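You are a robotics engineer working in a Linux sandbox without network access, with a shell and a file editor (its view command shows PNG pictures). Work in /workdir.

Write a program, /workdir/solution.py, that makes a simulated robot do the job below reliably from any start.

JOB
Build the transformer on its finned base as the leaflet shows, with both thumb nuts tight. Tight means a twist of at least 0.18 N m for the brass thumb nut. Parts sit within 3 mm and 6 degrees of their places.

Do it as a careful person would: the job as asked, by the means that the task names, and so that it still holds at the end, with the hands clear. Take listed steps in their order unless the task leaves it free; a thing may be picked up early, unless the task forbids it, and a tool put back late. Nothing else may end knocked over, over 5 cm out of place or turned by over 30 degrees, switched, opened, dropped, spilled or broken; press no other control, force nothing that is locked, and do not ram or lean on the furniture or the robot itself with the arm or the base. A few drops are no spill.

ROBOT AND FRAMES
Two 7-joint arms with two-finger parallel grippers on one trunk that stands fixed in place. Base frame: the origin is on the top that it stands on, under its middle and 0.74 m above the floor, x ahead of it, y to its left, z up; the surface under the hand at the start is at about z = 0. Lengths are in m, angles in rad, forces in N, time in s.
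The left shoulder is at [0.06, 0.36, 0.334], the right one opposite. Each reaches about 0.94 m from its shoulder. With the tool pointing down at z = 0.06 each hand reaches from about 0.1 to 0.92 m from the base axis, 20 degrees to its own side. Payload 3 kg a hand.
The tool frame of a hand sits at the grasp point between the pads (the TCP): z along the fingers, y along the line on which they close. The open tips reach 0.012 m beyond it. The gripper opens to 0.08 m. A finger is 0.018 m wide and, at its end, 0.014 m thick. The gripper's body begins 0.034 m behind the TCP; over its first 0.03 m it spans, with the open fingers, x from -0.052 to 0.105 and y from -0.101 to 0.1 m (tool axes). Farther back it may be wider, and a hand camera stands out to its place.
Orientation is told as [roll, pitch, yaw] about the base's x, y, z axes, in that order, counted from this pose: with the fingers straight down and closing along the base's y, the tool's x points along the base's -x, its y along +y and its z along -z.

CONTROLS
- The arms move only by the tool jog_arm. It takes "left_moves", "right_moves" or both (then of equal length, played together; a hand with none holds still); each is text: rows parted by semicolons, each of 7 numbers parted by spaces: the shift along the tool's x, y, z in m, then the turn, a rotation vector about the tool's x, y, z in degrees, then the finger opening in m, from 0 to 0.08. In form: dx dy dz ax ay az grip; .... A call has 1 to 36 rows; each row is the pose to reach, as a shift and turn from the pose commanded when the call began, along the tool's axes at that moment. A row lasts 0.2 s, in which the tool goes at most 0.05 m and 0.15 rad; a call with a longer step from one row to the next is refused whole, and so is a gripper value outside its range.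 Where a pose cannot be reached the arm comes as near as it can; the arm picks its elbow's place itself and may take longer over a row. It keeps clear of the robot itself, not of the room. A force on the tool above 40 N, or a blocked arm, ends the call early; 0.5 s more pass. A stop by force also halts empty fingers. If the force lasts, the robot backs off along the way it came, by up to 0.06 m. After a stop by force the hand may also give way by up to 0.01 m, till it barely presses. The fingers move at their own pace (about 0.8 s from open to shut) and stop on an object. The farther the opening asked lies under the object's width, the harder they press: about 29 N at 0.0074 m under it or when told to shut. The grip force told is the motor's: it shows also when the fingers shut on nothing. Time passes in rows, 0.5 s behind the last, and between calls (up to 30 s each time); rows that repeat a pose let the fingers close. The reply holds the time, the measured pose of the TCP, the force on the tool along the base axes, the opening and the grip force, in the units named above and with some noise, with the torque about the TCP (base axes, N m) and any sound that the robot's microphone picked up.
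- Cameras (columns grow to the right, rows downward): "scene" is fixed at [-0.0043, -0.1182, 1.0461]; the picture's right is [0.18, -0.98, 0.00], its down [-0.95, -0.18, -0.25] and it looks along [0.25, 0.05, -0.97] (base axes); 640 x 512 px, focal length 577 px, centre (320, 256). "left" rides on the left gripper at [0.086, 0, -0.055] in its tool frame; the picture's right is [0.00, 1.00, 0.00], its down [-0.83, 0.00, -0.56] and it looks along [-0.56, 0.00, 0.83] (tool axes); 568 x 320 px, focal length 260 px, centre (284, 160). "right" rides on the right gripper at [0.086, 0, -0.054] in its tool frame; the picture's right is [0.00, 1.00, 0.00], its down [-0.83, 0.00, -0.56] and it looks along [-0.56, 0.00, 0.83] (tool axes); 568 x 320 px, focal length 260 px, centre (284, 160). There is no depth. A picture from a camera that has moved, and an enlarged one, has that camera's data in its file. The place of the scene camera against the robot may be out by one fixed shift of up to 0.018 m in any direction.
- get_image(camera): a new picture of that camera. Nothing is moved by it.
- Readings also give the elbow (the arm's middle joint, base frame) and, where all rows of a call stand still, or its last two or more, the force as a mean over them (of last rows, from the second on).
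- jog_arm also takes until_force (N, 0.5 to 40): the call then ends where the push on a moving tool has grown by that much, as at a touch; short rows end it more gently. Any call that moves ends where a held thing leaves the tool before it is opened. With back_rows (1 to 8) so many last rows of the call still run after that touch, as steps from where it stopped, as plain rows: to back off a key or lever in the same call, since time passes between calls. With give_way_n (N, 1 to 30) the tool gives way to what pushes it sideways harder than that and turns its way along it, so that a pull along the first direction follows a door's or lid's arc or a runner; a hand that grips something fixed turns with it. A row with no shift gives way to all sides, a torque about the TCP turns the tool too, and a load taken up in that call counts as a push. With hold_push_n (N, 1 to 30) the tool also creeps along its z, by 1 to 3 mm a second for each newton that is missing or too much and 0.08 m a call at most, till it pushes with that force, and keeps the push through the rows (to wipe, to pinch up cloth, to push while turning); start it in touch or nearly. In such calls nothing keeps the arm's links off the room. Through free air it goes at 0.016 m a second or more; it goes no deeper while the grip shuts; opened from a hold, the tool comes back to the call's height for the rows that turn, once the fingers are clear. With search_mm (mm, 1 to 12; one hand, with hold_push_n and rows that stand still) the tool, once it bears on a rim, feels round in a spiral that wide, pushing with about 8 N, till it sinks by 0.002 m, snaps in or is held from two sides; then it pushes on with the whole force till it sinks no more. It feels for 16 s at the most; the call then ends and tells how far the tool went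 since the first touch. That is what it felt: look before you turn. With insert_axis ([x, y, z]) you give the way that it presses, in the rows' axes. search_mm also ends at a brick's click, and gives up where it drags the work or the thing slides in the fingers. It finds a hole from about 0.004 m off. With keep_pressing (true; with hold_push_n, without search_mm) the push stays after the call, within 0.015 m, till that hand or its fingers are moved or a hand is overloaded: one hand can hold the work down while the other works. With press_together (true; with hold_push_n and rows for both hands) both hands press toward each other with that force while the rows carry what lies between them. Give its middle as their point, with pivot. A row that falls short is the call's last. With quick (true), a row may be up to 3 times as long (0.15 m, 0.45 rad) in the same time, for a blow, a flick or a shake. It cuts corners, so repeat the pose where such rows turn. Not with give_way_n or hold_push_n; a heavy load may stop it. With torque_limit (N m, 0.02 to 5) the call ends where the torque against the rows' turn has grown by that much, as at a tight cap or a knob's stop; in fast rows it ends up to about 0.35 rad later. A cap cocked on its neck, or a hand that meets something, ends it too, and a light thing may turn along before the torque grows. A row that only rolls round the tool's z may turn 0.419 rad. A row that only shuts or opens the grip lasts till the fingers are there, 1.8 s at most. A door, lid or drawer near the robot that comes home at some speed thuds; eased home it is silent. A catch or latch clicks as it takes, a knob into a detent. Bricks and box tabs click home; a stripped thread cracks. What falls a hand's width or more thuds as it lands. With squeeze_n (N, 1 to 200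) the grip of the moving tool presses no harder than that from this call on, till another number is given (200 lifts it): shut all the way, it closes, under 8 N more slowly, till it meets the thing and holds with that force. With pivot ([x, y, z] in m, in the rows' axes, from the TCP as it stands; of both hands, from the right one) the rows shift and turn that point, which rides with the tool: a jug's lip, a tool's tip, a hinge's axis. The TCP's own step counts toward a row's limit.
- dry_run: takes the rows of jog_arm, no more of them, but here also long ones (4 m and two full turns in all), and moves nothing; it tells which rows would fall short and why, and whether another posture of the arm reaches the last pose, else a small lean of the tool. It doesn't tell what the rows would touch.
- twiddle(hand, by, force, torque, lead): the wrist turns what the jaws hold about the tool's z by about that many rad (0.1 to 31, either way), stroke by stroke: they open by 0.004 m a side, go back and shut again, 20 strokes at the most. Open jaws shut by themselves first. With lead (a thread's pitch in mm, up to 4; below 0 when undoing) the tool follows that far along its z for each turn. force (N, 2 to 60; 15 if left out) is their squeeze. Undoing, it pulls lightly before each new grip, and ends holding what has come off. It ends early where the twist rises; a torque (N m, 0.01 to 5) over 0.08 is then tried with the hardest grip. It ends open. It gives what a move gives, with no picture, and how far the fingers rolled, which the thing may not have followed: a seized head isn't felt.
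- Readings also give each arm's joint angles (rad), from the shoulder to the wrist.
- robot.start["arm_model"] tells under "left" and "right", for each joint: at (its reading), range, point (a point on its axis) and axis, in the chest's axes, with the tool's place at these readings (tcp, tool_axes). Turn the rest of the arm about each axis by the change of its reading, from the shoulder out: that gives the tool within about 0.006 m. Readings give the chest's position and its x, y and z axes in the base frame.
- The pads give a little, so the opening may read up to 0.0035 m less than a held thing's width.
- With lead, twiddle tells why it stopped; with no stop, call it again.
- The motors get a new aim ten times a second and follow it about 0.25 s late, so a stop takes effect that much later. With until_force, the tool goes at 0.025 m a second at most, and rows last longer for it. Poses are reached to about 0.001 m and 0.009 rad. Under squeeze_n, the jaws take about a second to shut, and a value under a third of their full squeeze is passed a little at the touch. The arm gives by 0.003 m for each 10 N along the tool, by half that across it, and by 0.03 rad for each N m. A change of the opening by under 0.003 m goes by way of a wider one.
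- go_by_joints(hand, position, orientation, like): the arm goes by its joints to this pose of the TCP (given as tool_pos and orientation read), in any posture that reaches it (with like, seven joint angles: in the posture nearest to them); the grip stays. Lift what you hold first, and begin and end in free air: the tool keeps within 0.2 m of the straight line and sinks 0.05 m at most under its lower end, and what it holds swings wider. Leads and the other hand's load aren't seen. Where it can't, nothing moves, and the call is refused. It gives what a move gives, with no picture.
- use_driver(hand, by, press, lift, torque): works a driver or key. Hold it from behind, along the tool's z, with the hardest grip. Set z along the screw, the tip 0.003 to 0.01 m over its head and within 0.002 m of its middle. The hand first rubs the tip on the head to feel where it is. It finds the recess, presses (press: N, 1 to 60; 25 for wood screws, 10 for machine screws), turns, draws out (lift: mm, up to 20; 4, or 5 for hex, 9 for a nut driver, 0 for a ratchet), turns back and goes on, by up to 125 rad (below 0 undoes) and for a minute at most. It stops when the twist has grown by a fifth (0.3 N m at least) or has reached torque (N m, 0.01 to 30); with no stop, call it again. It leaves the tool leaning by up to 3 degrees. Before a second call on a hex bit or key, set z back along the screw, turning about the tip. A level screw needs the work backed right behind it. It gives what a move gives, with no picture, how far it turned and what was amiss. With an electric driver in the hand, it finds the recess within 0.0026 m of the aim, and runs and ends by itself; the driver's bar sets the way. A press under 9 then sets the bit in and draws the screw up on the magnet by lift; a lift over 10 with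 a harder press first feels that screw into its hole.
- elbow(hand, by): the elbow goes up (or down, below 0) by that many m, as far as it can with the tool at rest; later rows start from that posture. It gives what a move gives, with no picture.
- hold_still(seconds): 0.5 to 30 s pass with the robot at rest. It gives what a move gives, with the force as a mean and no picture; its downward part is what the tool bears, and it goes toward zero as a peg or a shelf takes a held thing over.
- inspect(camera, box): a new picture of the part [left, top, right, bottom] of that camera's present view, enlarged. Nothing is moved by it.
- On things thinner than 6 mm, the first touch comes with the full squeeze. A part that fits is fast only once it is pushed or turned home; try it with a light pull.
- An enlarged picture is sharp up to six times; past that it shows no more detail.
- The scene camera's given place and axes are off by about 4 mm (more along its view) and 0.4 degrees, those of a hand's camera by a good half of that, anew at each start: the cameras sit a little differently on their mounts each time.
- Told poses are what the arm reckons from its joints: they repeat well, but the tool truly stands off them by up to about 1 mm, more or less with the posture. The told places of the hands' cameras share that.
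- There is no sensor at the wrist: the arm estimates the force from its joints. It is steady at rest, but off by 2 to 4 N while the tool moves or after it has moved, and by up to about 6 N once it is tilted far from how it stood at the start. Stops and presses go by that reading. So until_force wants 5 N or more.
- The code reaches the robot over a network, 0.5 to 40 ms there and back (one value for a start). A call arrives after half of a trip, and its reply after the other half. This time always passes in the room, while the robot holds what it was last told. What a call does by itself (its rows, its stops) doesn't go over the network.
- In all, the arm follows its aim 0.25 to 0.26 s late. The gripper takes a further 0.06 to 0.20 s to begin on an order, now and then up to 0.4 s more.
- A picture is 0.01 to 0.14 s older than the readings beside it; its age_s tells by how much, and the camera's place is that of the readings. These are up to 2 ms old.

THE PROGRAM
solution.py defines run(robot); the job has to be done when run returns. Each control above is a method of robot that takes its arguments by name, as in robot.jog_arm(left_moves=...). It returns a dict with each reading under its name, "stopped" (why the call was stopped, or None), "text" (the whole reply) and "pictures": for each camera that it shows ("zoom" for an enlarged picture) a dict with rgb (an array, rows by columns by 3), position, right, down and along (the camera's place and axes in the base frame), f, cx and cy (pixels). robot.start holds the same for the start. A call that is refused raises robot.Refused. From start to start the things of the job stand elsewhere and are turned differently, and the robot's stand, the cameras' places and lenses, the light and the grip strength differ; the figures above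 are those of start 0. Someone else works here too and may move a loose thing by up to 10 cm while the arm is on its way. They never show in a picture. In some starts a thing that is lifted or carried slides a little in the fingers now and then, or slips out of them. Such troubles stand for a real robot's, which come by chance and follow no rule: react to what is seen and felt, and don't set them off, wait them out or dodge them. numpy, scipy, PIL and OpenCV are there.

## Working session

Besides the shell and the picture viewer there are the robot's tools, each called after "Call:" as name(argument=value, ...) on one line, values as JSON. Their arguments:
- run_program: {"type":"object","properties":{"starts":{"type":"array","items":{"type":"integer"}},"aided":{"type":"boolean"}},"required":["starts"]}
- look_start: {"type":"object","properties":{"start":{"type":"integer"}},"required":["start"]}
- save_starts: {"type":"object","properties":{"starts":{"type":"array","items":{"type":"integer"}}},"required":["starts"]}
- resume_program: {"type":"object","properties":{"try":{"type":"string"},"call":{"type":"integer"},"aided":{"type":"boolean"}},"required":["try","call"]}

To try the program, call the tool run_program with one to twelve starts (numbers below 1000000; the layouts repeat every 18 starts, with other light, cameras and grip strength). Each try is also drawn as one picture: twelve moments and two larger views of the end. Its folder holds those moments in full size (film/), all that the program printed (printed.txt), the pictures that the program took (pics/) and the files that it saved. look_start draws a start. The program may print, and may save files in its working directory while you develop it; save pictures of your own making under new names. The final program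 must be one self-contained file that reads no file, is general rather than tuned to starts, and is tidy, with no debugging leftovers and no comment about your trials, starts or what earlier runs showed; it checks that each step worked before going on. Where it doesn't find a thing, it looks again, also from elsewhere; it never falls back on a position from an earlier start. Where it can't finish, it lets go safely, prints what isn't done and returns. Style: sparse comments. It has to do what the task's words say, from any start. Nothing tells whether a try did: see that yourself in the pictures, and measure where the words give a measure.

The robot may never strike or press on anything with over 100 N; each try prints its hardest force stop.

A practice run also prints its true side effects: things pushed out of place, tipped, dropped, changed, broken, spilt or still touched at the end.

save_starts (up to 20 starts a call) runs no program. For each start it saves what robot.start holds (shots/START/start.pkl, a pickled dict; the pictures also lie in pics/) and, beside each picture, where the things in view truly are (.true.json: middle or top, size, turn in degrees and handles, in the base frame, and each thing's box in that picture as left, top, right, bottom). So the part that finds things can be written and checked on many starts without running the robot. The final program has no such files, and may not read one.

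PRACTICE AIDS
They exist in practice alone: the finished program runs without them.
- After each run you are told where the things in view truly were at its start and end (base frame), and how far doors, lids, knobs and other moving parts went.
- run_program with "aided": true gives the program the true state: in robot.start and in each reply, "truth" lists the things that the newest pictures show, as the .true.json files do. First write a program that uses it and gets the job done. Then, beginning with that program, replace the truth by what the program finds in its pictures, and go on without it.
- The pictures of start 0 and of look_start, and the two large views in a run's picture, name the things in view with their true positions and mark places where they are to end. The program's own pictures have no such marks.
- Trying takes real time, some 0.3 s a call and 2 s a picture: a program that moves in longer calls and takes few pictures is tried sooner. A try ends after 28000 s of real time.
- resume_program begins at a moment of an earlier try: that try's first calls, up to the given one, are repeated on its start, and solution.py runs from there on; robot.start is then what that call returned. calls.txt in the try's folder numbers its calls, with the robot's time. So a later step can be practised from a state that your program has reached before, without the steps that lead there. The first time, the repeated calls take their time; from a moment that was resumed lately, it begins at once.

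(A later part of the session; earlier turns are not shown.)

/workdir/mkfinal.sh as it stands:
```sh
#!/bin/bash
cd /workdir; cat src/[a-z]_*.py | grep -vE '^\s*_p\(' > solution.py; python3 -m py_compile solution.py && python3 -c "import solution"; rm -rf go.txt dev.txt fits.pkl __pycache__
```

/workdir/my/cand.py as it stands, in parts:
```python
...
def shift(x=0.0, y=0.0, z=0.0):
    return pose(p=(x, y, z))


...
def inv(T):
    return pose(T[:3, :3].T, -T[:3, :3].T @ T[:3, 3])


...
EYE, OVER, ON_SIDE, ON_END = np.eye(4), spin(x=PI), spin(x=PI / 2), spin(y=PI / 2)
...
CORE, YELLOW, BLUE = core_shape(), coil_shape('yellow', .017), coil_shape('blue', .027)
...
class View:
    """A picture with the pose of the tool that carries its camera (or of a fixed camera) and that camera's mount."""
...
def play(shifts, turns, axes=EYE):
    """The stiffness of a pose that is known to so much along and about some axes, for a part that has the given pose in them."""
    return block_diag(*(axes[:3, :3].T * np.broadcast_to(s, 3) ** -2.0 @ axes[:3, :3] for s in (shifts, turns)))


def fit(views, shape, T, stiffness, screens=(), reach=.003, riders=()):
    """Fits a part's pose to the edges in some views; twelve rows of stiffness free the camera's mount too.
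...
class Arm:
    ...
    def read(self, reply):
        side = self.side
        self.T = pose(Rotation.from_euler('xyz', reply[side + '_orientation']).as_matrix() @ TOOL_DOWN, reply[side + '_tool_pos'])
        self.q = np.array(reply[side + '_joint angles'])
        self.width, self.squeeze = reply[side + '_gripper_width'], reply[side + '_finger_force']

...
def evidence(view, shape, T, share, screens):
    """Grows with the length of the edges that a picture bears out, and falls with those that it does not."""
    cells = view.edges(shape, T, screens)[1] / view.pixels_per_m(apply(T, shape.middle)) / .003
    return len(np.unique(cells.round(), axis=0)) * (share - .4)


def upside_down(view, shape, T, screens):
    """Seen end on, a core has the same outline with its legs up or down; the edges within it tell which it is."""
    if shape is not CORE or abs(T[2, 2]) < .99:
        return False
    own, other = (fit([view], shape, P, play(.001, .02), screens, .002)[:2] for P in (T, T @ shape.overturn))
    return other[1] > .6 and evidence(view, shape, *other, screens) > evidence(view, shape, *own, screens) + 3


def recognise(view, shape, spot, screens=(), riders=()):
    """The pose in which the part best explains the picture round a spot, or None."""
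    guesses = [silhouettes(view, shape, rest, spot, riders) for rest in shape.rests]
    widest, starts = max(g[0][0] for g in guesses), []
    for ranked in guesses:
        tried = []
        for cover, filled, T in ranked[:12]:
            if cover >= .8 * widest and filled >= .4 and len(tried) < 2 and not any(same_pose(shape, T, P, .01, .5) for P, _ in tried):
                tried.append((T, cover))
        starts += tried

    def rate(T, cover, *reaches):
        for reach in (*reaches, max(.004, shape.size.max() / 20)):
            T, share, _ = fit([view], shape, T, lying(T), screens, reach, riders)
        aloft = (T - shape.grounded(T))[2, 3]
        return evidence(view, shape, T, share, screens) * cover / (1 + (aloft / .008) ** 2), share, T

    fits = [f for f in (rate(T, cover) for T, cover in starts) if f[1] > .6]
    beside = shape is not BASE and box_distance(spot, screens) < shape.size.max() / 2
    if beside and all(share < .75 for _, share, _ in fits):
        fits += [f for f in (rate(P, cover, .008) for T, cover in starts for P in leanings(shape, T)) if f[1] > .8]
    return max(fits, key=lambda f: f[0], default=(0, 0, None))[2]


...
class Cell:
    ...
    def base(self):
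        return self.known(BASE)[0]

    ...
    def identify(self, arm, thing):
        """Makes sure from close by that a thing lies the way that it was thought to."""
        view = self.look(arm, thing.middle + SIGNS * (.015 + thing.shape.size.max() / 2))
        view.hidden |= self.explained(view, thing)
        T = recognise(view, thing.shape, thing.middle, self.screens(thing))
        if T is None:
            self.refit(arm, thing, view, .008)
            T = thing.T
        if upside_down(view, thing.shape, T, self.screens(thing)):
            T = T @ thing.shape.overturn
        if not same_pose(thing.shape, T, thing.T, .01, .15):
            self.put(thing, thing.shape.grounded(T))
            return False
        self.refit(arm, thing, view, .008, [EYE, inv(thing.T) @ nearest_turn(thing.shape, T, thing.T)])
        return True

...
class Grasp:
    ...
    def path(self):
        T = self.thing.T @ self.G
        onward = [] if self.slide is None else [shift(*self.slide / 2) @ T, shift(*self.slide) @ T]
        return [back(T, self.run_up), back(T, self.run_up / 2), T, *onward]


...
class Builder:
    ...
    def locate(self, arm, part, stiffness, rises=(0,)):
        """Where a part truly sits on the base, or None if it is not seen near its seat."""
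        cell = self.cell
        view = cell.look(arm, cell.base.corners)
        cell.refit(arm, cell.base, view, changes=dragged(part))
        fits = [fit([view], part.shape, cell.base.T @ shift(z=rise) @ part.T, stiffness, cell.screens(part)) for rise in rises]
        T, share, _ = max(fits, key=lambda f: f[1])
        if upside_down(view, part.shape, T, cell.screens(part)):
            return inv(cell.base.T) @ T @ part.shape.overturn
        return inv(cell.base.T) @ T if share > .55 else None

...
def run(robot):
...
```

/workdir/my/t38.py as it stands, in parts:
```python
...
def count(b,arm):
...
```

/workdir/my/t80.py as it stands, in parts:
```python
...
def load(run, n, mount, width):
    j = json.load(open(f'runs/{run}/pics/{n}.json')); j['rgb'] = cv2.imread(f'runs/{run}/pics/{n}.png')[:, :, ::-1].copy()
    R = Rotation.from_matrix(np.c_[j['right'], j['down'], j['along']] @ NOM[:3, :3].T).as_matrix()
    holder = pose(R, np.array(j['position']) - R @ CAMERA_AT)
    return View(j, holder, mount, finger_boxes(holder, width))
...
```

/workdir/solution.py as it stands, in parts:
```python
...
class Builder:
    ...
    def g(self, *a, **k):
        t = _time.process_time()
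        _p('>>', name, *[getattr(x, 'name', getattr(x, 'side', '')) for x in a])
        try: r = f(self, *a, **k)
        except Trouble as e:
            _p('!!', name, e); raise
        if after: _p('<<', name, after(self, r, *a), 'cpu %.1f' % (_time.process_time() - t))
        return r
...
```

```bash
cd /workdir && cp my/final_060.py solution.py; for s in 264 279; do echo == $s; grep -v "fit#.* rate" runs/063_start$s/dev.txt | grep "UPSIDE\|>>\|<< plan\|!!\|recognise#.*core\|locate\|upside\|genexpr" | cut -c1-210 | sed -n 8,75p; done
```

```text
== 264
[28 23s] << plan ('left', '[316.4 -186.2 0.0|-0.0 0.0 63.8]', 'tool', '[315.6 -188.0 32.0|-0.0 -12.0 63.8]', 0.14, 3.51, 'least', 0.4, None, None) cpu 0.1
[28 23s] >> reach_for 
[39 43s] >> pick 
[42 47s] >> insert left lower core
[54 64s] >> verify lower core
[55 64s]   fit#91 locate core share 0.60 n 144 d [-1.4 2.0 0.6|3.3 -0.1 0.2] 
[55 64s]   fit#92 <genexpr> core share 0.59 n 144 d [-0.1 0.1 0.0|0.2 -0.0 0.0] 
[55 64s]   fit#93 <genexpr> core share 0.83 n 109 d [1.1 0.0 1.1|-0.2 -0.3 0.0] 
[55 64s] UPSIDE True
[56 65s] >> find_on_base left lower core
[58 67s]   fit#101 locate core share 0.51 n 217 d [0.2 -1.8 2.0|-3.2 -0.1 -0.0] 
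[58 67s]   fit#102 locate core share 0.44 n 242 d [-0.0 -1.8 0.0|-3.1 0.4 0.1] 
[58 67s]   fit#103 locate core share 0.54 n 265 d [-3.4 -2.3 3.9|-0.3 4.1 0.6] 
[58 67s]   fit#104 locate core share 0.56 n 265 d [-3.4 -2.3 1.7|-0.3 4.1 0.6] 
[58 67s]   fit#105 <genexpr> core share 0.54 n 265 d [-0.0 -0.0 0.1|0.1 -0.0 0.0] 
[58 67s]   fit#106 <genexpr> core share 0.62 n 166 d [-1.7 1.0 -1.3|1.0 3.1 0.4] 
[58 67s] UPSIDE False
[58 67s] >> retake left lower core 
[63 80s] !! verify it did not sit in its place
[63 80s] >> recover lower core 
[64 80s] >> insert left lower core
[93 112s] >> verify lower core
[94 112s]   fit#198 locate core share 0.56 n 167 d [-2.5 1.7 2.1|2.3 0.5 0.0] 
[94 112s]   fit#199 <genexpr> core share 0.56 n 166 d [-0.1 0.1 0.1|0.1 0.0 0.0] 
[94 112s]   fit#200 <genexpr> core share 0.85 n 115 d [0.7 0.0 1.2|0.1 -0.3 0.0] 
[94 112s] UPSIDE True
[95 114s] >> find_on_base left lower core
[97 115s]   fit#202 locate core share 0.48 n 211 d [0.3 -1.4 1.0|-2.9 -0.2 0.2] 
[97 115s]   fit#203 locate core share 0.46 n 211 d [0.3 -1.4 -1.1|-2.9 -0.2 0.2] 
[97 115s]   fit#204 locate core share 0.51 n 270 d [-3.4 -2.2 3.0|-1.2 4.5 0.7] 
[97 115s]   fit#205 locate core share 0.50 n 269 d [-3.4 -2.2 1.1|-1.2 4.1 0.7] 
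[97 115s]   fit#206 <genexpr> core share 0.50 n 270 d [-0.0 -0.0 0.1|0.0 0.0 0.0] 
[97 115s]   fit#207 <genexpr> core share 0.64 n 188 d [1.0 -0.4 1.5|-0.4 -1.9 -0.2] 
[97 115s] UPSIDE True
[97 115s] >> retake left lower core 
[102 129s] !! verify it did not sit in its place
[102 129s] >> recover lower core 
[103 129s] >> lay_down 
[111 142s]   recognise#217 core [440. 400.  19.] [439.3 400.5 31.4|-179.9 0.1 98.8]
[111 142s]   fit#218 <genexpr> core share 0.92 n 133 d [-0.1 0.0 0.2|0.2 -0.2 0.1] 
[111 142s]   fit#219 <genexpr> core share 0.60 n 209 d [-0.3 -0.2 0.6|-0.3 0.9 0.2] 
[111 142s] UPSIDE False
[111 142s] >> plan lower core
[111 142s] << plan ('left', '[439.3 400.2 32.5|180.0 0.0 -81.3]', 'tool', '[439.3 400.2 22.5|-0.0 -25.8 -81.3]', 0.14, 1.72, 'least', 0.4, None, ('[437.5 416.1 32.6|81.3 90.0 0.0]', 'tool', '[439.1 406.2 32.6|0
[111 142s] >> reach_for 
[114 146s]   recognise#227 core [439. 400.  16.] [439.4 401.5 32.6|180.0 0.0 98.8]
[114 146s]   fit#228 <genexpr> core share 0.92 n 133 d [-0.0 -0.0 0.0|-0.0 -0.0 -0.0] 
[114 146s]   fit#229 <genexpr> core share 0.64 n 181 d [0.0 -0.1 0.6|-0.1 0.5 0.0] 
[114 146s] UPSIDE False
[118 151s] >> pick 
[121 154s] >> lay_down 
[129 166s]   recognise#240 core [440. 400.  33.] [438.4 415.1 32.2|178.6 89.8 97.9]
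[129 166s] UPSIDE False
[129 166s] >> plan lower core
[129 166s] << plan ('left', '[438.4 415.1 32.6|80.7 90.0 0.0]', 'tool', '[441.0 399.1 55.1|0.0 -25.8 99.3]', 0.14, 1.85, 'least', 0.4, None, ('[439.6 402.4 4.9|0.0 8.6 -80.7]', 'tool', '[436.4 422.0 24.3|-0.0 5
[129 166s] >> reach_for 
[133 171s]   recognise#248 core [441. 399.  33.] [438.3 414.9 32.6|-14.5 89.8 -95.3]
[133 171s] UPSIDE False
[137 176s] >> pick 
[140 180s] >> lay_down 
[148 191s]   recognise#259 core [440. 400.  16.] [439.8 398.5 0.2|0.1 0.1 99.1]
[148 191s]   fit#260 <genexpr> core share 0.97 n 195 d [-0.1 0.1 -0.1|0.2 0.2 -0.0] 
[148 191s]   fit#261 <genexpr> core share 0.85 n 133 d [-0.1 0.1 1.4|0.4 -0.5 0.0] 
[148 191s] UPSIDE False
[148 191s] >> plan lower core
[148 191s] << plan ('left', '[439.9 398.5 0.0|-0.0 -0.0 -80.9]', 'tool', '[439.5 400.5 32.0|-0.0 -12.0 -80.9]', 0.14, 3.51, 'least', 0.4, None, None) cpu 0.1
[148 191s] >> reach_for 
[152 196s]   recognise#269 core [440. 398.  16.] [439.6 398.5 0.3|-0.0 0.0 99.1]
== 279
[35 39s] << plan ('left', '[320.5 -178.3 0.0|-0.0 -0.0 97.6]', 'tool', '[320.8 -180.3 32.0|-0.0 -12.0 97.6]', 0.14, 3.51, 'least', 0.4, None, None) cpu 0.0
[35 39s] >> reach_for 
[43 49s] >> pick 
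[46 52s] >> insert left lower core
[58 67s] >> verify lower core
[59 67s]   fit#92 locate core share 0.57 n 139 d [-0.4 -1.5 0.3|-2.5 0.3 0.4] 
[59 67s]   fit#93 <genexpr> core share 0.58 n 139 d [0.1 -0.1 -0.0|-0.1 -0.1 -0.0] 
[59 67s]   fit#94 <genexpr> core share 0.79 n 108 d [1.1 -0.0 1.0|-0.3 -0.3 -0.1] 
[59 67s] UPSIDE True
[60 69s] >> find_on_base left lower core
[64 76s]   fit#96 locate core share 0.69 n 232 d [2.3 -0.3 4.2|-0.4 -0.8 0.2] 
[64 76s]   fit#97 locate core share 0.63 n 200 d [4.7 -0.2 4.6|-0.0 -5.7 0.1] 
[64 76s]   fit#98 locate core share 0.63 n 208 d [4.8 -0.3 2.4|-0.1 -5.6 0.1] 
[64 76s]   fit#99 locate core share 0.67 n 189 d [2.7 -0.3 -1.6|-0.3 -1.1 0.2] 
[64 76s]   fit#100 <genexpr> core share 0.69 n 232 d [0.1 0.0 0.2|0.0 -0.0 -0.0] 
[64 76s]   fit#101 <genexpr> core share 0.85 n 158 d [-1.0 -0.0 1.8|0.0 1.4 -0.0] 
[64 76s] UPSIDE False
[64 76s] >> retake left lower core 
[71 92s] !! verify it did not sit in its place
[71 92s] >> recover lower core 
[72 92s] >> insert left lower core
[83 105s] >> verify lower core
[84 105s]   fit#130 locate core share 0.59 n 142 d [-0.8 -1.5 0.1|-2.3 0.9 -0.2] 
[84 105s]   fit#131 <genexpr> core share 0.60 n 142 d [-0.0 -0.1 0.0|-0.2 0.1 -0.0] 
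[84 105s]   fit#132 <genexpr> core share 0.77 n 108 d [0.7 -0.0 1.0|-0.2 -0.1 -0.1] 
[84 105s] UPSIDE True
[85 107s] >> find_on_base left lower core
[89 113s]   fit#134 locate core share 0.60 n 191 d [2.4 -0.4 4.4|-0.4 -1.8 0.1] 
[89 113s]   fit#135 locate core share 0.60 n 191 d [2.4 -0.4 2.3|-0.4 -1.8 0.1] 
[89 113s]   fit#136 locate core share 0.62 n 175 d [1.8 -0.4 -0.4|-0.5 -0.6 0.2] 
[89 113s]   fit#137 locate core share 0.61 n 175 d [1.8 -0.4 -2.6|-0.5 -0.5 0.2] 
[89 113s]   fit#138 <genexpr> core share 0.60 n 176 d [0.3 -0.0 0.3|0.0 -0.3 -0.0] 
[89 113s]   fit#139 <genexpr> core share 0.98 n 173 d [-0.8 0.0 1.1|-0.1 1.7 0.0] 
[89 113s] UPSIDE True
[89 113s] >> retake left lower core 
[96 130s] !! verify it did not sit in its place
[96 130s] >> recover lower core 
[97 130s] >> lay_down 
[104 140s]   recognise#154 core [ 360. -150.   17.] [360.5 -148.8 31.8|-180.0 0.1 155.0]
[104 140s]   fit#155 <genexpr> core share 0.86 n 133 d [0.3 -0.0 -0.4|-0.0 -1.5 0.0] 
[104 140s]   fit#156 <genexpr> core share 0.54 n 195 d [0.0 0.1 0.8|0.2 0.3 0.0] 
[104 140s] UPSIDE False
[104 140s] >> plan lower core
[104 140s] << plan ('left', '[360.3 -148.7 32.5|180.0 -0.0 155.0]', 'tool', '[360.3 -148.7 22.5|-0.0 -14.3 -115.0]', 0.14, 1.59, 'least', 0.4, None, ('[426.2 -293.6 24.4|110.1 -0.0 65.0]', 'tool', '[434.7 -297.
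[104 140s] >> reach_for 
[107 146s]   recognise#167 core [ 360. -149.   16.] [359.8 -148.6 31.9|-179.9 -0.0 154.8]
[107 146s]   fit#168 <genexpr> core share 0.92 n 209 d [-0.0 0.1 -0.0|0.4 0.1 0.1] 
[107 146s]   fit#169 <genexpr> core share 0.54 n 268 d [0.0 0.4 0.9|1.0 -0.0 0.1] 
[107 146s] UPSIDE False
[111 151s] >> pick 
[114 154s] >> lay_down 
[124 169s]   recognise#182 core [ 440. -300.   14.] [421.7 -291.3 13.7|89.8 0.0 65.3]
[124 169s] UPSIDE False
[124 169s] >> plan lower core
[124 169s] << plan ('right', '[421.7 -291.3 13.5|90.0 -0.0 65.3]', 'tool', '[436.5 -298.1 17.2|-0.0 -25.8 155.3]', 0.14, 1.46, 'least', 0.4, None, ('[441.1 -303.0 2.7|11.5 -0.0 -159.7]', 'tool', '[441.3 -303.4 
[124 169s] >> calibrate right
[145 204s] >> plan lower core
[145 204s] << plan ('right', '[421.7 -291.3 13.5|90.0 -0.0 65.3]', 'tool', '[436.5 -298.1 17.2|-0.0 -25.8 155.3]', 0.14, 1.61, 'least', 0.4, None, ('[438.6 -302.9 2.7|11.5 -0.0 155.3]', 'tool', '[438.5 -303.3 1
[145 204s] >> reach_for 
[149 211s]   recognise#190 core [ 436. -298.   14.] None
[149 211s] UPSIDE False
[153 213s]   recognise#200 core [ 511. -284.   30.] None
[154 213s]   recognise#209 core [ -15. -490.   30.] None
[154 213s] !! reach_for the core is not where it was
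[154 213s] >> recover lower core 
[158 218s]   recognise#212 core [ 505. -241.   30.] None
[159 218s]   recognise#221 core [-147.  262.   30.] None
[164 225s]   recognise#222 core [ 478. -232.   30.] None
```

```bash
cd /workdir && python3 - <<'EOF'
import glob
def where(s): return [f for f in glob.glob('src/*.py') if s in open(f).read()][0]
def rep(old, new):
    f = where(old); t = open(f).read(); assert t.count(old) == 1, old; open(f, 'w').write(t.replace(old, new))
f = where('def upside_down'); t = open(f).read(); i = t.index('def upside_down'); j = t.index('def recognise')
open(f, 'w').write(t[:i] + '''def fit_either_way(view, shape, guesses, stiffness, screens):
    """The best fit from some guesses. End on, a core has the same outline with its legs up or down, so both are tried."""
    fits = [max((fit([view], shape, T @ way, stiffness, screens)[:2] for T in guesses), key=lambda f: f[1])
            for way in (EYE, shape.overturn)[:1 + (shape is CORE)]]
    return max(fits, key=lambda f: evidence(view, shape, *f, screens))


''' + t[j:])
rep('''        if upside_down(view, thing.shape, T, self.screens(thing)):
            T = T @ thing.shape.overturn
''', '''        if thing.shape is CORE and abs(T[2, 2]) > .99:
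            T = fit_either_way(view, CORE, [T], play(.001, .02), self.screens(thing))[0]
''')
rep('''        fits = [fit([view], part.shape, cell.base.T @ shift(z=rise) @ part.T, stiffness, cell.screens(part)) for rise in rises]
        T, share, _ = max(fits, key=lambda f: f[1])
        if upside_down(view, part.shape, T, cell.screens(part)):
            return inv(cell.base.T) @ T @ part.shape.overturn
''', '''        guesses = [cell.base.T @ shift(z=rise) @ part.T for rise in rises]
        T, share = fit_either_way(view, part.shape, guesses, stiffness, cell.screens(part))
''')
EOF
./mkfinal.sh; cp solution.py my/cand.py; cp my/final_060.py solution.py
cat > my/t85.py <<'E'
import sys, pickle, glob, os; args = sys.argv[1:]; sys.argv=['x','my/cand.py']
exec(open('my/t80.py').read().split("if __name__")[0])
def mkview(t):
    png,f,centre,holder,camera,screens=t
    return View(dict(rgb=cv2.imdecode(png,1),f=f,cx=centre[0]+.5,cy=centre[1]+.5),holder,inv(holder)@camera,screens)
def one(run):
    f=open(run+'/fits.pkl','rb'); out=[]; last=None
    while True:
        try: d=pickle.load(f)
        except Exception: break
        if d['shape']!='core' or d['who'] not in ('recognise','locate') or d['r'] is None: continue
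        key=d['views'][0][0].tobytes()[-200:]
        if key==last: continue
        last=key
        T,st,scr=(d['T'],d['spread'],d['screens']) if d['who']=='locate' else (d['r'],play(.001,.02),d['a'][0])
        if abs(T[2,2])<.99: continue
        v=mkview(d['views'][0])
        if d['who']=='recognise' and np.linalg.norm(v.eye-T[:3,3])>.3: continue
        ev=[evidence(v,CORE,*fit([v],CORE,P,st,scr)[:2],scr) for P in (T,T@CORE.overturn)]
        out.append((run[5:],d['n'],d['who'],T[2,2]>0,round(ev[0],1),round(ev[1],1)))
    return out
if __name__=='__main__':
    from multiprocessing import Pool
    runs=[r for a in args for r in sorted(glob.glob('runs/'+a+'*')) if os.path.exists(r+'/fits.pkl')]
    with Pool(2) as p: R=[x for o in p.imap(one,runs) for x in o]
    for who in ('recognise','locate'):
        for up in (True,False):
            X=np.array([r[4]-r[5] for r in R if r[2]==who and r[3]==up and r[0]<'063']); print(who,up,len(X),np.percentile(X,[0,2,10,50]))
    for r in R:
        if r[4]-r[5]<6: print(r)
E
time OMP_NUM_THREADS=1 OPENBLAS_NUM_THREADS=1 timeout 200 python3 my/t85.py 047 048 053 055 056 058 063
python3 - <<'E'
import cv2, numpy as np
def st(p, pts):
    im=cv2.GaussianBlur(cv2.imread(p)[:,:,::-1].astype(np.float32),(0,0),.7); r,g,b=np.log(im+8).transpose(2,0,1); teal,cool=g-r,b-g; t=(teal>.25)&(cool<.1)
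    L=[np.median(c[t]) for c in (teal,cool,g)]
    print(p,np.round(L,2),[(round(float(teal[y,x]),2),round(float(cool[y,x]-L[1]),2),round(float(g[y,x]-L[2]),2)) for x,y in pts])
st('runs/061_start279/pics/045_zoom.png',[(270,100),(270,140),(270,180),(270,220)])
st('runs/061_start279/pics/015_zoom.png',[(240,160),(300,150),(410,130)])
E
```

```text
recognise True 135 [17.1  21.55 24.74 29.5 ]
recognise False 128 [ 8.9  12.62 15.01 19.9 ]
locate True 72 [11.8  12.18 14.22 17.5 ]
locate False 69 [ 8.4  10.94 13.2  18.  ]
('063_start264', 91, 'locate', np.True_, np.float64(17.4), np.float64(32.0))
('063_start264', 101, 'locate', np.True_, np.float64(11.9), np.float64(29.4))
('063_start264', 198, 'locate', np.True_, np.float64(15.9), np.float64(32.0))
('063_start264', 202, 'locate', np.True_, np.float64(9.6), np.float64(36.7))
('063_start279', 92, 'locate', np.True_, np.float64(14.1), np.float64(23.7))
('063_start279', 96, 'locate', np.True_, np.float64(30.1), np.float64(32.8))
('063_start279', 130, 'locate', np.True_, np.float64(17.4), np.float64(22.8))
('063_start279', 134, 'locate', np.True_, np.float64(22.0), np.float64(45.3))
runs/061_start279/pics/045_zoom.png [ 0.52 -0.03  4.98] [(0.25, 0.04, -1.45), (0.06, 0.06, -0.35), (0.07, 0.07, -0.31), (0.07, 0.05, -0.31)]
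runs/061_start279/pics/015_zoom.png [ 0.92 -0.05  4.94] [(0.07, 0.08, -0.43), (0.07, 0.08, -0.41), (0.15, 0.07, -0.8)]
real	0m24.108s
user	0m42.768s
sys	0m2.796s
```

```bash
cd /workdir && ./mkfinal.sh && cmp solution.py my/cand.py && cp solution.py my/final_064.py && diff my/final_060.py solution.py
```

```text
294a295
>         self.overturn = inv(centred) @ OVER @ centred
942a944,956
> def evidence(view, shape, T, share, screens):
>     """Grows with the length of the edges that a picture bears out, and falls with those that it does not."""
>     cells = view.edges(shape, T, screens)[1] / view.pixels_per_m(apply(T, shape.middle)) / .003
>     return len(np.unique(cells.round(), axis=0)) * (share - .4)
> 
> 
> def fit_either_way(view, shape, guesses, stiffness, screens):
>     """The best fit from some guesses. End on, a core has the same outline with its legs up or down, so both are tried."""
>     fits = [max((fit([view], shape, T @ way, stiffness, screens)[:2] for T in guesses), key=lambda f: f[1])
>             for way in (EYE, shape.overturn)[:1 + (shape is CORE)]]
>     return max(fits, key=lambda f: evidence(view, shape, *f, screens))
> 
> 
957d970
<         cells = view.edges(shape, T, screens)[1] / view.pixels_per_m(spot) / .003
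959c972
<         return len(np.unique(cells.round(), axis=0)) * (share - .4) * cover / (1 + (aloft / .008) ** 2), share, T
---
>         return evidence(view, shape, T, share, screens) * cover / (1 + (aloft / .008) ** 2), share, T
1141c1154,1159
<         if T is not None and not same_pose(thing.shape, T, thing.T, .01, .15):
---
>         if T is None:
>             self.refit(arm, thing, view, .008)
>             T = thing.T
>         if thing.shape is CORE and abs(T[2, 2]) > .99:
>             T = fit_either_way(view, CORE, [T], play(.001, .02), self.screens(thing))[0]
>         if not same_pose(thing.shape, T, thing.T, .01, .15):
1144,1145c1162
<         changes = [EYE] if T is None else [EYE, inv(thing.T) @ nearest_turn(thing.shape, T, thing.T)]
<         self.refit(arm, thing, view, .008, changes)
---
>         self.refit(arm, thing, view, .008, [EYE, inv(thing.T) @ nearest_turn(thing.shape, T, thing.T)])
1675,1676c1692,1693
<         fits = [fit([view], part.shape, cell.base.T @ shift(z=rise) @ part.T, stiffness, cell.screens(part)) for rise in rises]
<         T, share, _ = max(fits, key=lambda f: f[1])
---
>         guesses = [cell.base.T @ shift(z=rise) @ part.T for rise in rises]
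>         T, share = fit_either_way(view, part.shape, guesses, stiffness, cell.screens(part))
1694c1711,1712
<         grasps = [S @ step.grasp for S in step.shape.symmetries if (T @ S)[2, :3] @ step.seat[2, :3] > .8]
---
>         turns = [F @ S for F in (EYE, step.shape.overturn) for S in step.shape.symmetries]
>         grasps = [S @ step.grasp for S in turns if (T @ S)[2, :3] @ step.seat[2, :3] > .8]
```

Call:
run_program(starts=[281,283,285,287,288,289,291,293,294,295,297,298])

```text
start 281: the program ran to its end; ended at 676 s after 560 calls; force stops 0; side effects: none; picture: runs/064_start281/film.png
truly, at the start (base frame, m): transformer base middle [0.31, 0.02, 0.055], turned 159.0 degrees; ferrite core middle [0.37, 0.136, 0.016], turned -51.0 degrees; wound coil middle [0.283, 0.203, 0.009], turned 89.0 degrees; wound coil middle [0.175, 0.087, 0.014], turned -25.0 degrees; ferrite core middle [0.314, -0.122, 0.016], turned -112.0 degrees; clamp bar middle [0.08, -0.154, 0.005], turned -107.0 degrees; brass thumb nut middle [0.246, -0.246, 0.008], turned 131.0 degrees; brass thumb nut middle [0.329, -0.219, 0.008], turned 22.0 degrees; leaflet middle [0.528, 0.132, 0.133], turned -92.0 degrees
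truly, at the end (base frame, m): transformer base middle [0.306, 0.022, 0.055], turned 146.0 degrees; ferrite core middle [0.306, 0.022, 0.042], turned -34.0 degrees; wound coil middle [0.307, 0.022, 0.044], turned -34.0 degrees; wound coil middle [0.306, 0.022, 0.066], turned -34.0 degrees; ferrite core middle [0.306, 0.022, 0.075], turned 146.0 degrees; clamp bar middle [0.306, 0.022, 0.096], turned -34.0 degrees; brass thumb nut middle [0.267, 0.049, 0.109], turned -47.0 degrees; brass thumb nut middle [0.345, -0.004, 0.109], turned -45.0 degrees
blue coil: the blue coil is not where it was
The transformer is built and both nuts are tight.

start 283: the program ran to its end; ended at 698 s after 650 calls; force stops 0; side effects: none; picture: runs/064_start283/film.png
truly, at the start (base frame, m): transformer base middle [0.269, 0.035, 0.055], turned -121.0 degrees; ferrite core middle [0.185, 0.174, 0.016], turned 130.0 degrees; wound coil middle [0.325, 0.291, 0.009], turned -141.0 degrees; wound coil middle [0.308, 0.388, 0.014], turned -39.0 degrees; ferrite core middle [0.407, -0.179, 0.016], turned -65.0 degrees; clamp bar middle [0.133, -0.238, 0.005], turned -155.0 degrees; brass thumb nut middle [0.178, -0.102, 0.008], turned -78.0 degrees; brass thumb nut middle [0.385, -0.028, 0.008], turned -81.0 degrees; leaflet middle [0.561, 0.153, 0.133], turned -84.0 degrees
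truly, at the end (base frame, m): transformer base middle [0.264, 0.033, 0.055], turned -139.0 degrees; ferrite core middle [0.264, 0.033, 0.042], turned -139.0 degrees; wound coil middle [0.265, 0.033, 0.044], turned -138.0 degrees; wound coil middle [0.264, 0.033, 0.066], turned -138.0 degrees; ferrite core middle [0.265, 0.033, 0.075], turned -138.0 degrees; clamp bar middle [0.265, 0.032, 0.096], turned 41.0 degrees; brass thumb nut middle [0.299, 0.064, 0.109], turned 26.0 degrees; brass thumb nut middle [0.229, 0.002, 0.109], turned -29.0 degrees
lower core: the right arm was stopped: stopped in row 7 (right hand): the held thing left the tool; the commanded pose is now the measured one
The transformer is built and both nuts are tight.

start 285: the program ran to its end; ended at 667 s after 585 calls; force stops 0; side effects: none; picture: runs/064_start285/film.png
truly, at the start (base frame, m): transformer base middle [0.24, -0.013, 0.055], turned -91.0 degrees; ferrite core middle [0.115, 0.129, 0.016], turned -100.0 degrees; wound coil middle [0.22, 0.263, 0.009], turned 139.0 degrees; wound coil middle [0.511, 0.241, 0.014], turned 30.0 degrees; ferrite core middle [0.393, -0.208, 0.016], turned -108.0 degrees; clamp bar middle [0.292, -0.176, 0.005], turned 119.0 degrees; brass thumb nut middle [0.415, -0.049, 0.008], turned 51.0 degrees; brass thumb nut middle [0.181, -0.249, 0.008], turned -90.0 degrees; leaflet middle [0.59, -0.039, 0.133], turned -85.0 degrees
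truly, at the end (base frame, m): transformer base middle [0.239, -0.004, 0.055], turned -98.0 degrees; ferrite core middle [0.239, -0.003, 0.042], turned -98.0 degrees; wound coil middle [0.24, -0.003, 0.044], turned 82.0 degrees; wound coil middle [0.239, -0.004, 0.066], turned 82.0 degrees; ferrite core middle [0.239, -0.004, 0.075], turned -98.0 degrees; clamp bar middle [0.239, -0.004, 0.096], turned 82.0 degrees; brass thumb nut middle [0.246, 0.043, 0.109], turned -147.0 degrees; brass thumb nut middle [0.232, -0.05, 0.109], turned 11.0 degrees
The transformer is built and both nuts are tight.

start 287: the program ran to its end; ended at 700 s after 558 calls; force stops 0; side effects: none; picture: runs/064_start287/film.png
truly, at the start (base frame, m): 
truly, at the end (base frame, m): transformer base middle [0.272, 0.06, 0.055], turned 1.0 degrees; ferrite core middle [0.272, 0.06, 0.042], turned -180.0 degrees; wound coil middle [0.272, 0.06, 0.044], turned 1.0 degrees; wound coil middle [0.272, 0.06, 0.066], turned 1.0 degrees; ferrite core middle [0.272, 0.06, 0.075], turned -179.0 degrees; clamp bar middle [0.272, 0.06, 0.096], turned 1.0 degrees; brass thumb nut middle [0.225, 0.06, 0.109], turned -101.0 degrees; brass thumb nut middle [0.319, 0.061, 0.109], turned -9.0 degrees
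The transformer is built and both nuts are tight.

start 288: the program ran to its end; ended at 849 s after 725 calls; force stops 0; side effects: none; picture: runs/064_start288/film.png
truly, at the start (base frame, m): transformer base middle [0.261, -0.126, 0.055], turned 179.0 degrees; ferrite core middle [0.247, 0.163, 0.016], turned 107.0 degrees; wound coil middle [0.262, 0.293, 0.009], turned -40.0 degrees; wound coil middle [0.245, -0.03, 0.014], turned -80.0 degrees; ferrite core middle [0.315, -0.271, 0.016], turned -103.0 degrees; clamp bar middle [0.217, -0.516, 0.005], turned 156.0 degrees; brass thumb nut middle [0.324, -0.415, 0.008], turned 144.0 degrees; brass thumb nut middle [0.104, -0.094, 0.008], turned 56.0 degrees; leaflet middle [0.515, -0.03, 0.133], turned -86.0 degrees
truly, at the end (base frame, m): transformer base middle [0.269, -0.119, 0.055], turned 155.0 degrees; ferrite core middle [0.269, -0.119, 0.042], turned 155.0 degrees; wound coil middle [0.269, -0.119, 0.044], turned -24.0 degrees; wound coil middle [0.269, -0.119, 0.066], turned -25.0 degrees; ferrite core middle [0.269, -0.12, 0.075], turned 155.0 degrees; clamp bar middle [0.269, -0.119, 0.096], turned -25.0 degrees; brass thumb nut middle [0.226, -0.099, 0.109], turned -85.0 degrees; brass thumb nut middle [0.312, -0.138, 0.109], turned -88.0 degrees
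The transformer is built and both nuts are tight.

start 289: the program ran to its end; ended at 662 s after 559 calls; force stops 0; side effects: none; picture: runs/064_start289/film.png
truly, at the start (base frame, m): 
truly, at the end (base frame, m): transformer base middle [0.157, -0.11, 0.055], turned -71.0 degrees; ferrite core middle [0.156, -0.11, 0.042], turned 109.0 degrees; wound coil middle [0.156, -0.109, 0.044], turned -71.0 degrees; wound coil middle [0.156, -0.11, 0.066], turned -71.0 degrees; ferrite core middle [0.156, -0.11, 0.075], turned -72.0 degrees; clamp bar middle [0.156, -0.11, 0.096], turned -71.0 degrees; brass thumb nut middle [0.172, -0.154, 0.109], turned -179.0 degrees; brass thumb nut middle [0.141, -0.065, 0.109], turned 69.0 degrees
yellow coil: the left arm was stopped: stopped in row 7 (left hand): the held thing left the tool; the commanded pose is now the measured one
upper core: the left arm was stopped: stopped in row 8 (left hand): the held thing left the tool; the commanded pose is now the measured one
upper core: the left arm was stopped: stopped in row 7 (left hand): the held thing left the tool; the commanded pose is now the measured one
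The transformer is built and both nuts are tight.

start 291: the program ran to its end; ended at 963 s after 659 calls; force stops 1, the hardest at 40 N; side effects: none; picture: runs/064_start291/film.png
truly, at the start (base frame, m): transformer base middle [0.205, 0.1, 0.055], turned 104.0 degrees; ferrite core middle [0.2, 0.409, 0.016], turned -96.0 degrees; wound coil middle [0.131, 0.256, 0.009], turned 167.0 degrees; wound coil middle [0.278, 0.235, 0.014], turned 46.0 degrees; ferrite core middle [0.215, -0.165, 0.016], turned -88.0 degrees; clamp bar middle [0.336, 0.015, 0.005], turned -86.0 degrees; brass thumb nut middle [0.338, -0.203, 0.008], turned -174.0 degrees; brass thumb nut middle [0.003, -0.167, 0.008], turned 66.0 degrees; leaflet middle [0.487, 0.021, 0.133], turned -84.0 degrees
truly, at the end (base frame, m): transformer base middle [0.205, 0.1, 0.055], turned 95.0 degrees; ferrite core middle [0.205, 0.1, 0.042], turned -85.0 degrees; wound coil middle [0.205, 0.1, 0.044], turned -84.0 degrees; wound coil middle [0.205, 0.101, 0.066], turned 95.0 degrees; ferrite core middle [0.205, 0.101, 0.075], turned 95.0 degrees; clamp bar middle [0.205, 0.101, 0.096], turned 95.0 degrees; brass thumb nut middle [0.209, 0.054, 0.109], turned 115.0 degrees; brass thumb nut middle [0.201, 0.147, 0.109], turned -149.0 degrees
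The transformer is built and both nuts are tight.

start 293: the program ran to its end; ended at 723 s after 566 calls; force stops 0; side effects: none; picture: runs/064_start293/film.png
truly, at the start (base frame, m): 
truly, at the end (base frame, m): transformer base middle [0.241, 0.241, 0.055], turned -115.0 degrees; ferrite core middle [0.242, 0.242, 0.042], turned 65.0 degrees; wound coil middle [0.242, 0.242, 0.044], turned -115.0 degrees; wound coil middle [0.242, 0.242, 0.066], turned 66.0 degrees; ferrite core middle [0.242, 0.242, 0.075], turned -114.0 degrees; clamp bar middle [0.242, 0.242, 0.096], turned 65.0 degrees; brass thumb nut middle [0.221, 0.199, 0.109], turned 126.0 degrees
lower core: the core is not where it was
The transformer is built and both nuts are tight.

start 294: the program ran to its end; ended at 790 s after 631 calls; force stops 0; side effects: none; picture: runs/064_start294/film.png
truly, at the start (base frame, m): transformer base middle [0.259, 0.139, 0.055], turned -84.0 degrees; ferrite core middle [0.349, -0.004, 0.016], turned 116.0 degrees; wound coil middle [0.148, 0.137, 0.009], turned 117.0 degrees; wound coil middle [0.126, 0.231, 0.014], turned -68.0 degrees; ferrite core middle [0.307, -0.179, 0.016], turned -90.0 degrees; clamp bar middle [0.137, -0.158, 0.005], turned 87.0 degrees; brass thumb nut middle [0.262, -0.013, 0.008], turned 81.0 degrees; brass thumb nut middle [0.379, -0.263, 0.008], turned 130.0 degrees; leaflet middle [0.508, 0.027, 0.133], turned -89.0 degrees
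truly, at the end (base frame, m): transformer base middle [0.259, 0.135, 0.055], turned -89.0 degrees; ferrite core middle [0.259, 0.135, 0.042], turned -89.0 degrees; wound coil middle [0.259, 0.136, 0.044], turned -89.0 degrees; wound coil middle [0.259, 0.136, 0.066], turned 91.0 degrees; ferrite core middle [0.26, 0.136, 0.075], turned 91.0 degrees; clamp bar middle [0.259, 0.135, 0.096], turned -89.0 degrees; brass thumb nut middle [0.259, 0.088, 0.109], turned -129.0 degrees; brass thumb nut middle [0.258, 0.182, 0.109], turned -49.0 degrees
lower core: the core is not where it was
lower core: the right arm was stopped: stopped in row 7 (right hand): the held thing left the tool; the commanded pose is now the measured one
The transformer is built and both nuts are tight.

start 295: the program ran to its end; ended at 922 s after 658 calls; force stops 0; side effects: none; picture: runs/064_start295/film.png
truly, at the start (base frame, m): transformer base middle [0.192, 0.068, 0.055], turned -160.0 degrees; ferrite core middle [0.227, -0.058, 0.016], turned 4.0 degrees; wound coil middle [0.222, 0.236, 0.009], turned 144.0 degrees; wound coil middle [0.006, 0.099, 0.014], turned -123.0 degrees; ferrite core middle [0.141, -0.087, 0.016], turned -106.0 degrees; clamp bar middle [0.051, -0.164, 0.005], turned 103.0 degrees; brass thumb nut middle [0.425, -0.212, 0.008], turned -67.0 degrees; brass thumb nut middle [0.297, -0.455, 0.008], turned -110.0 degrees; leaflet middle [0.46, 0.043, 0.133], turned -97.0 degrees
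truly, at the end (base frame, m): transformer base middle [0.195, 0.066, 0.055], turned -163.0 degrees; ferrite core middle [0.195, 0.066, 0.042], turned 17.0 degrees; wound coil middle [0.195, 0.066, 0.044], turned -164.0 degrees; wound coil middle [0.195, 0.066, 0.066], turned 17.0 degrees; ferrite core middle [0.195, 0.066, 0.075], turned 16.0 degrees; clamp bar middle [0.195, 0.067, 0.096], turned 17.0 degrees; brass thumb nut middle [0.24, 0.08, 0.109], turned -21.0 degrees; brass thumb nut middle [0.15, 0.053, 0.109], turned -76.0 degrees
clamp bar: the clamp bar is not where it was
The transformer is built and both nuts are tight.

start 297: the program ran to its end; ended at 564 s after 482 calls; force stops 0; side effects: none; picture: runs/064_start297/film.png
truly, at the start (base frame, m): transformer base middle [0.192, -0.089, 0.055], turned 155.0 degrees; ferrite core middle [0.336, 0.029, 0.016], turned 64.0 degrees; wound coil middle [0.341, 0.125, 0.009], turned -38.0 degrees; wound coil middle [0.452, 0.344, 0.014], turned -73.0 degrees; ferrite core middle [0.32, -0.18, 0.016], turned -82.0 degrees; clamp bar middle [0.303, -0.266, 0.005], turned -159.0 degrees; brass thumb nut middle [0.423, -0.016, 0.008], turned -18.0 degrees; brass thumb nut middle [0.369, -0.055, 0.008], turned 134.0 degrees; leaflet middle [0.584, 0.025, 0.133], turned -98.0 degrees
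truly, at the end (base frame, m): transformer base middle [0.19, -0.085, 0.055], turned 145.0 degrees; ferrite core middle [0.19, -0.086, 0.042], turned 145.0 degrees; wound coil middle [0.19, -0.086, 0.044], turned -35.0 degrees; wound coil middle [0.19, -0.086, 0.066], turned 145.0 degrees; ferrite core middle [0.189, -0.086, 0.075], turned 145.0 degrees; clamp bar middle [0.19, -0.086, 0.096], turned 145.0 degrees; brass thumb nut middle [0.152, -0.058, 0.109], turned 93.0 degrees; brass thumb nut middle [0.229, -0.112, 0.109], turned 71.0 degrees
blue coil: the left arm was stopped: stopped in row 7 (left hand): the held thing left the tool; the commanded pose is now the measured one
The transformer is built and both nuts are tight.

start 298: the program ran to its end; ended at 919 s after 808 calls; force stops 0; side effects: none; picture: runs/064_start298/film.png
truly, at the start (base frame, m): transformer base middle [0.27, -0.027, 0.055], turned -43.0 degrees; ferrite core middle [0.081, 0.011, 0.016], turned -78.0 degrees; wound coil middle [0.315, 0.108, 0.009], turned 67.0 degrees; wound coil middle [0.24, 0.322, 0.014], turned -81.0 degrees; ferrite core middle [0.215, -0.171, 0.016], turned -83.0 degrees; clamp bar middle [0.328, -0.4, 0.005], turned 3.0 degrees; brass thumb nut middle [0.428, -0.38, 0.008], turned 173.0 degrees; brass thumb nut middle [0.174, -0.276, 0.008], turned 10.0 degrees; leaflet middle [0.512, 0.077, 0.133], turned -98.0 degrees
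truly, at the end (base frame, m): transformer base middle [0.268, -0.023, 0.055], turned -49.0 degrees; ferrite core middle [0.269, -0.023, 0.075], turned -48.0 degrees; wound coil middle [0.269, -0.024, 0.044], turned 131.0 degrees; wound coil middle [0.268, -0.023, 0.066], turned -49.0 degrees; ferrite core middle [0.268, -0.023, 0.042], turned -49.0 degrees; clamp bar middle [0.268, -0.023, 0.096], turned -50.0 degrees; brass thumb nut middle [0.299, -0.059, 0.109], turned -116.0 degrees; brass thumb nut middle [0.238, 0.013, 0.109], turned -126.0 degrees
blue coil: the blue coil is not where it was
The transformer is built and both nuts are tight.
```

```bash
cd /workdir; cmp solution.py my/final_064.py; cat runs/064_start291/printed.txt; grep -n -i "stop\|force" runs/064_start291/calls.txt | head; tail -12 runs/064_start293/calls.txt; ls runs/064_start293/film; python3 - <<'E'
import cv2, numpy as np, glob
fs=sorted(glob.glob('runs/064_start293/pics/*.png'), key=lambda f:int(f.split('/')[-1].split('_')[0]))
sel=fs[-3:]+[fs[-12]]
ims=[]
for f in sel:
    im=cv2.resize(cv2.imread(f),(568,320)); cv2.putText(im,f.split('/')[-1],(5,20),0,.6,(0,0,255),2); ims.append(im)
cv2.imwrite('my/v293.png',np.vstack([np.hstack(ims[:2]),np.hstack(ims[2:])]))
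E
```

```text
The transformer is built and both nuts are tight.
555 704.9 s inspect
556 705.1 s inspect
557 706.2 s jog_arm
558 708.1 s jog_arm
559 708.1 s inspect
560 709.6 s jog_arm
561 712.0 s go_by_joints
562 713.8 s go_by_joints
563 716.2 s go_by_joints
564 718.5 s go_by_joints
565 720.5 s go_by_joints
566 722.7 s go_by_joints
00_0s.png
01_38s.png
02_61s.png
03_97s.png
04_125s.png
05_179s.png
06_223s.png
07_314s.png
08_394s.png
09_545s.png
10_637s.png
11_723s.png
```

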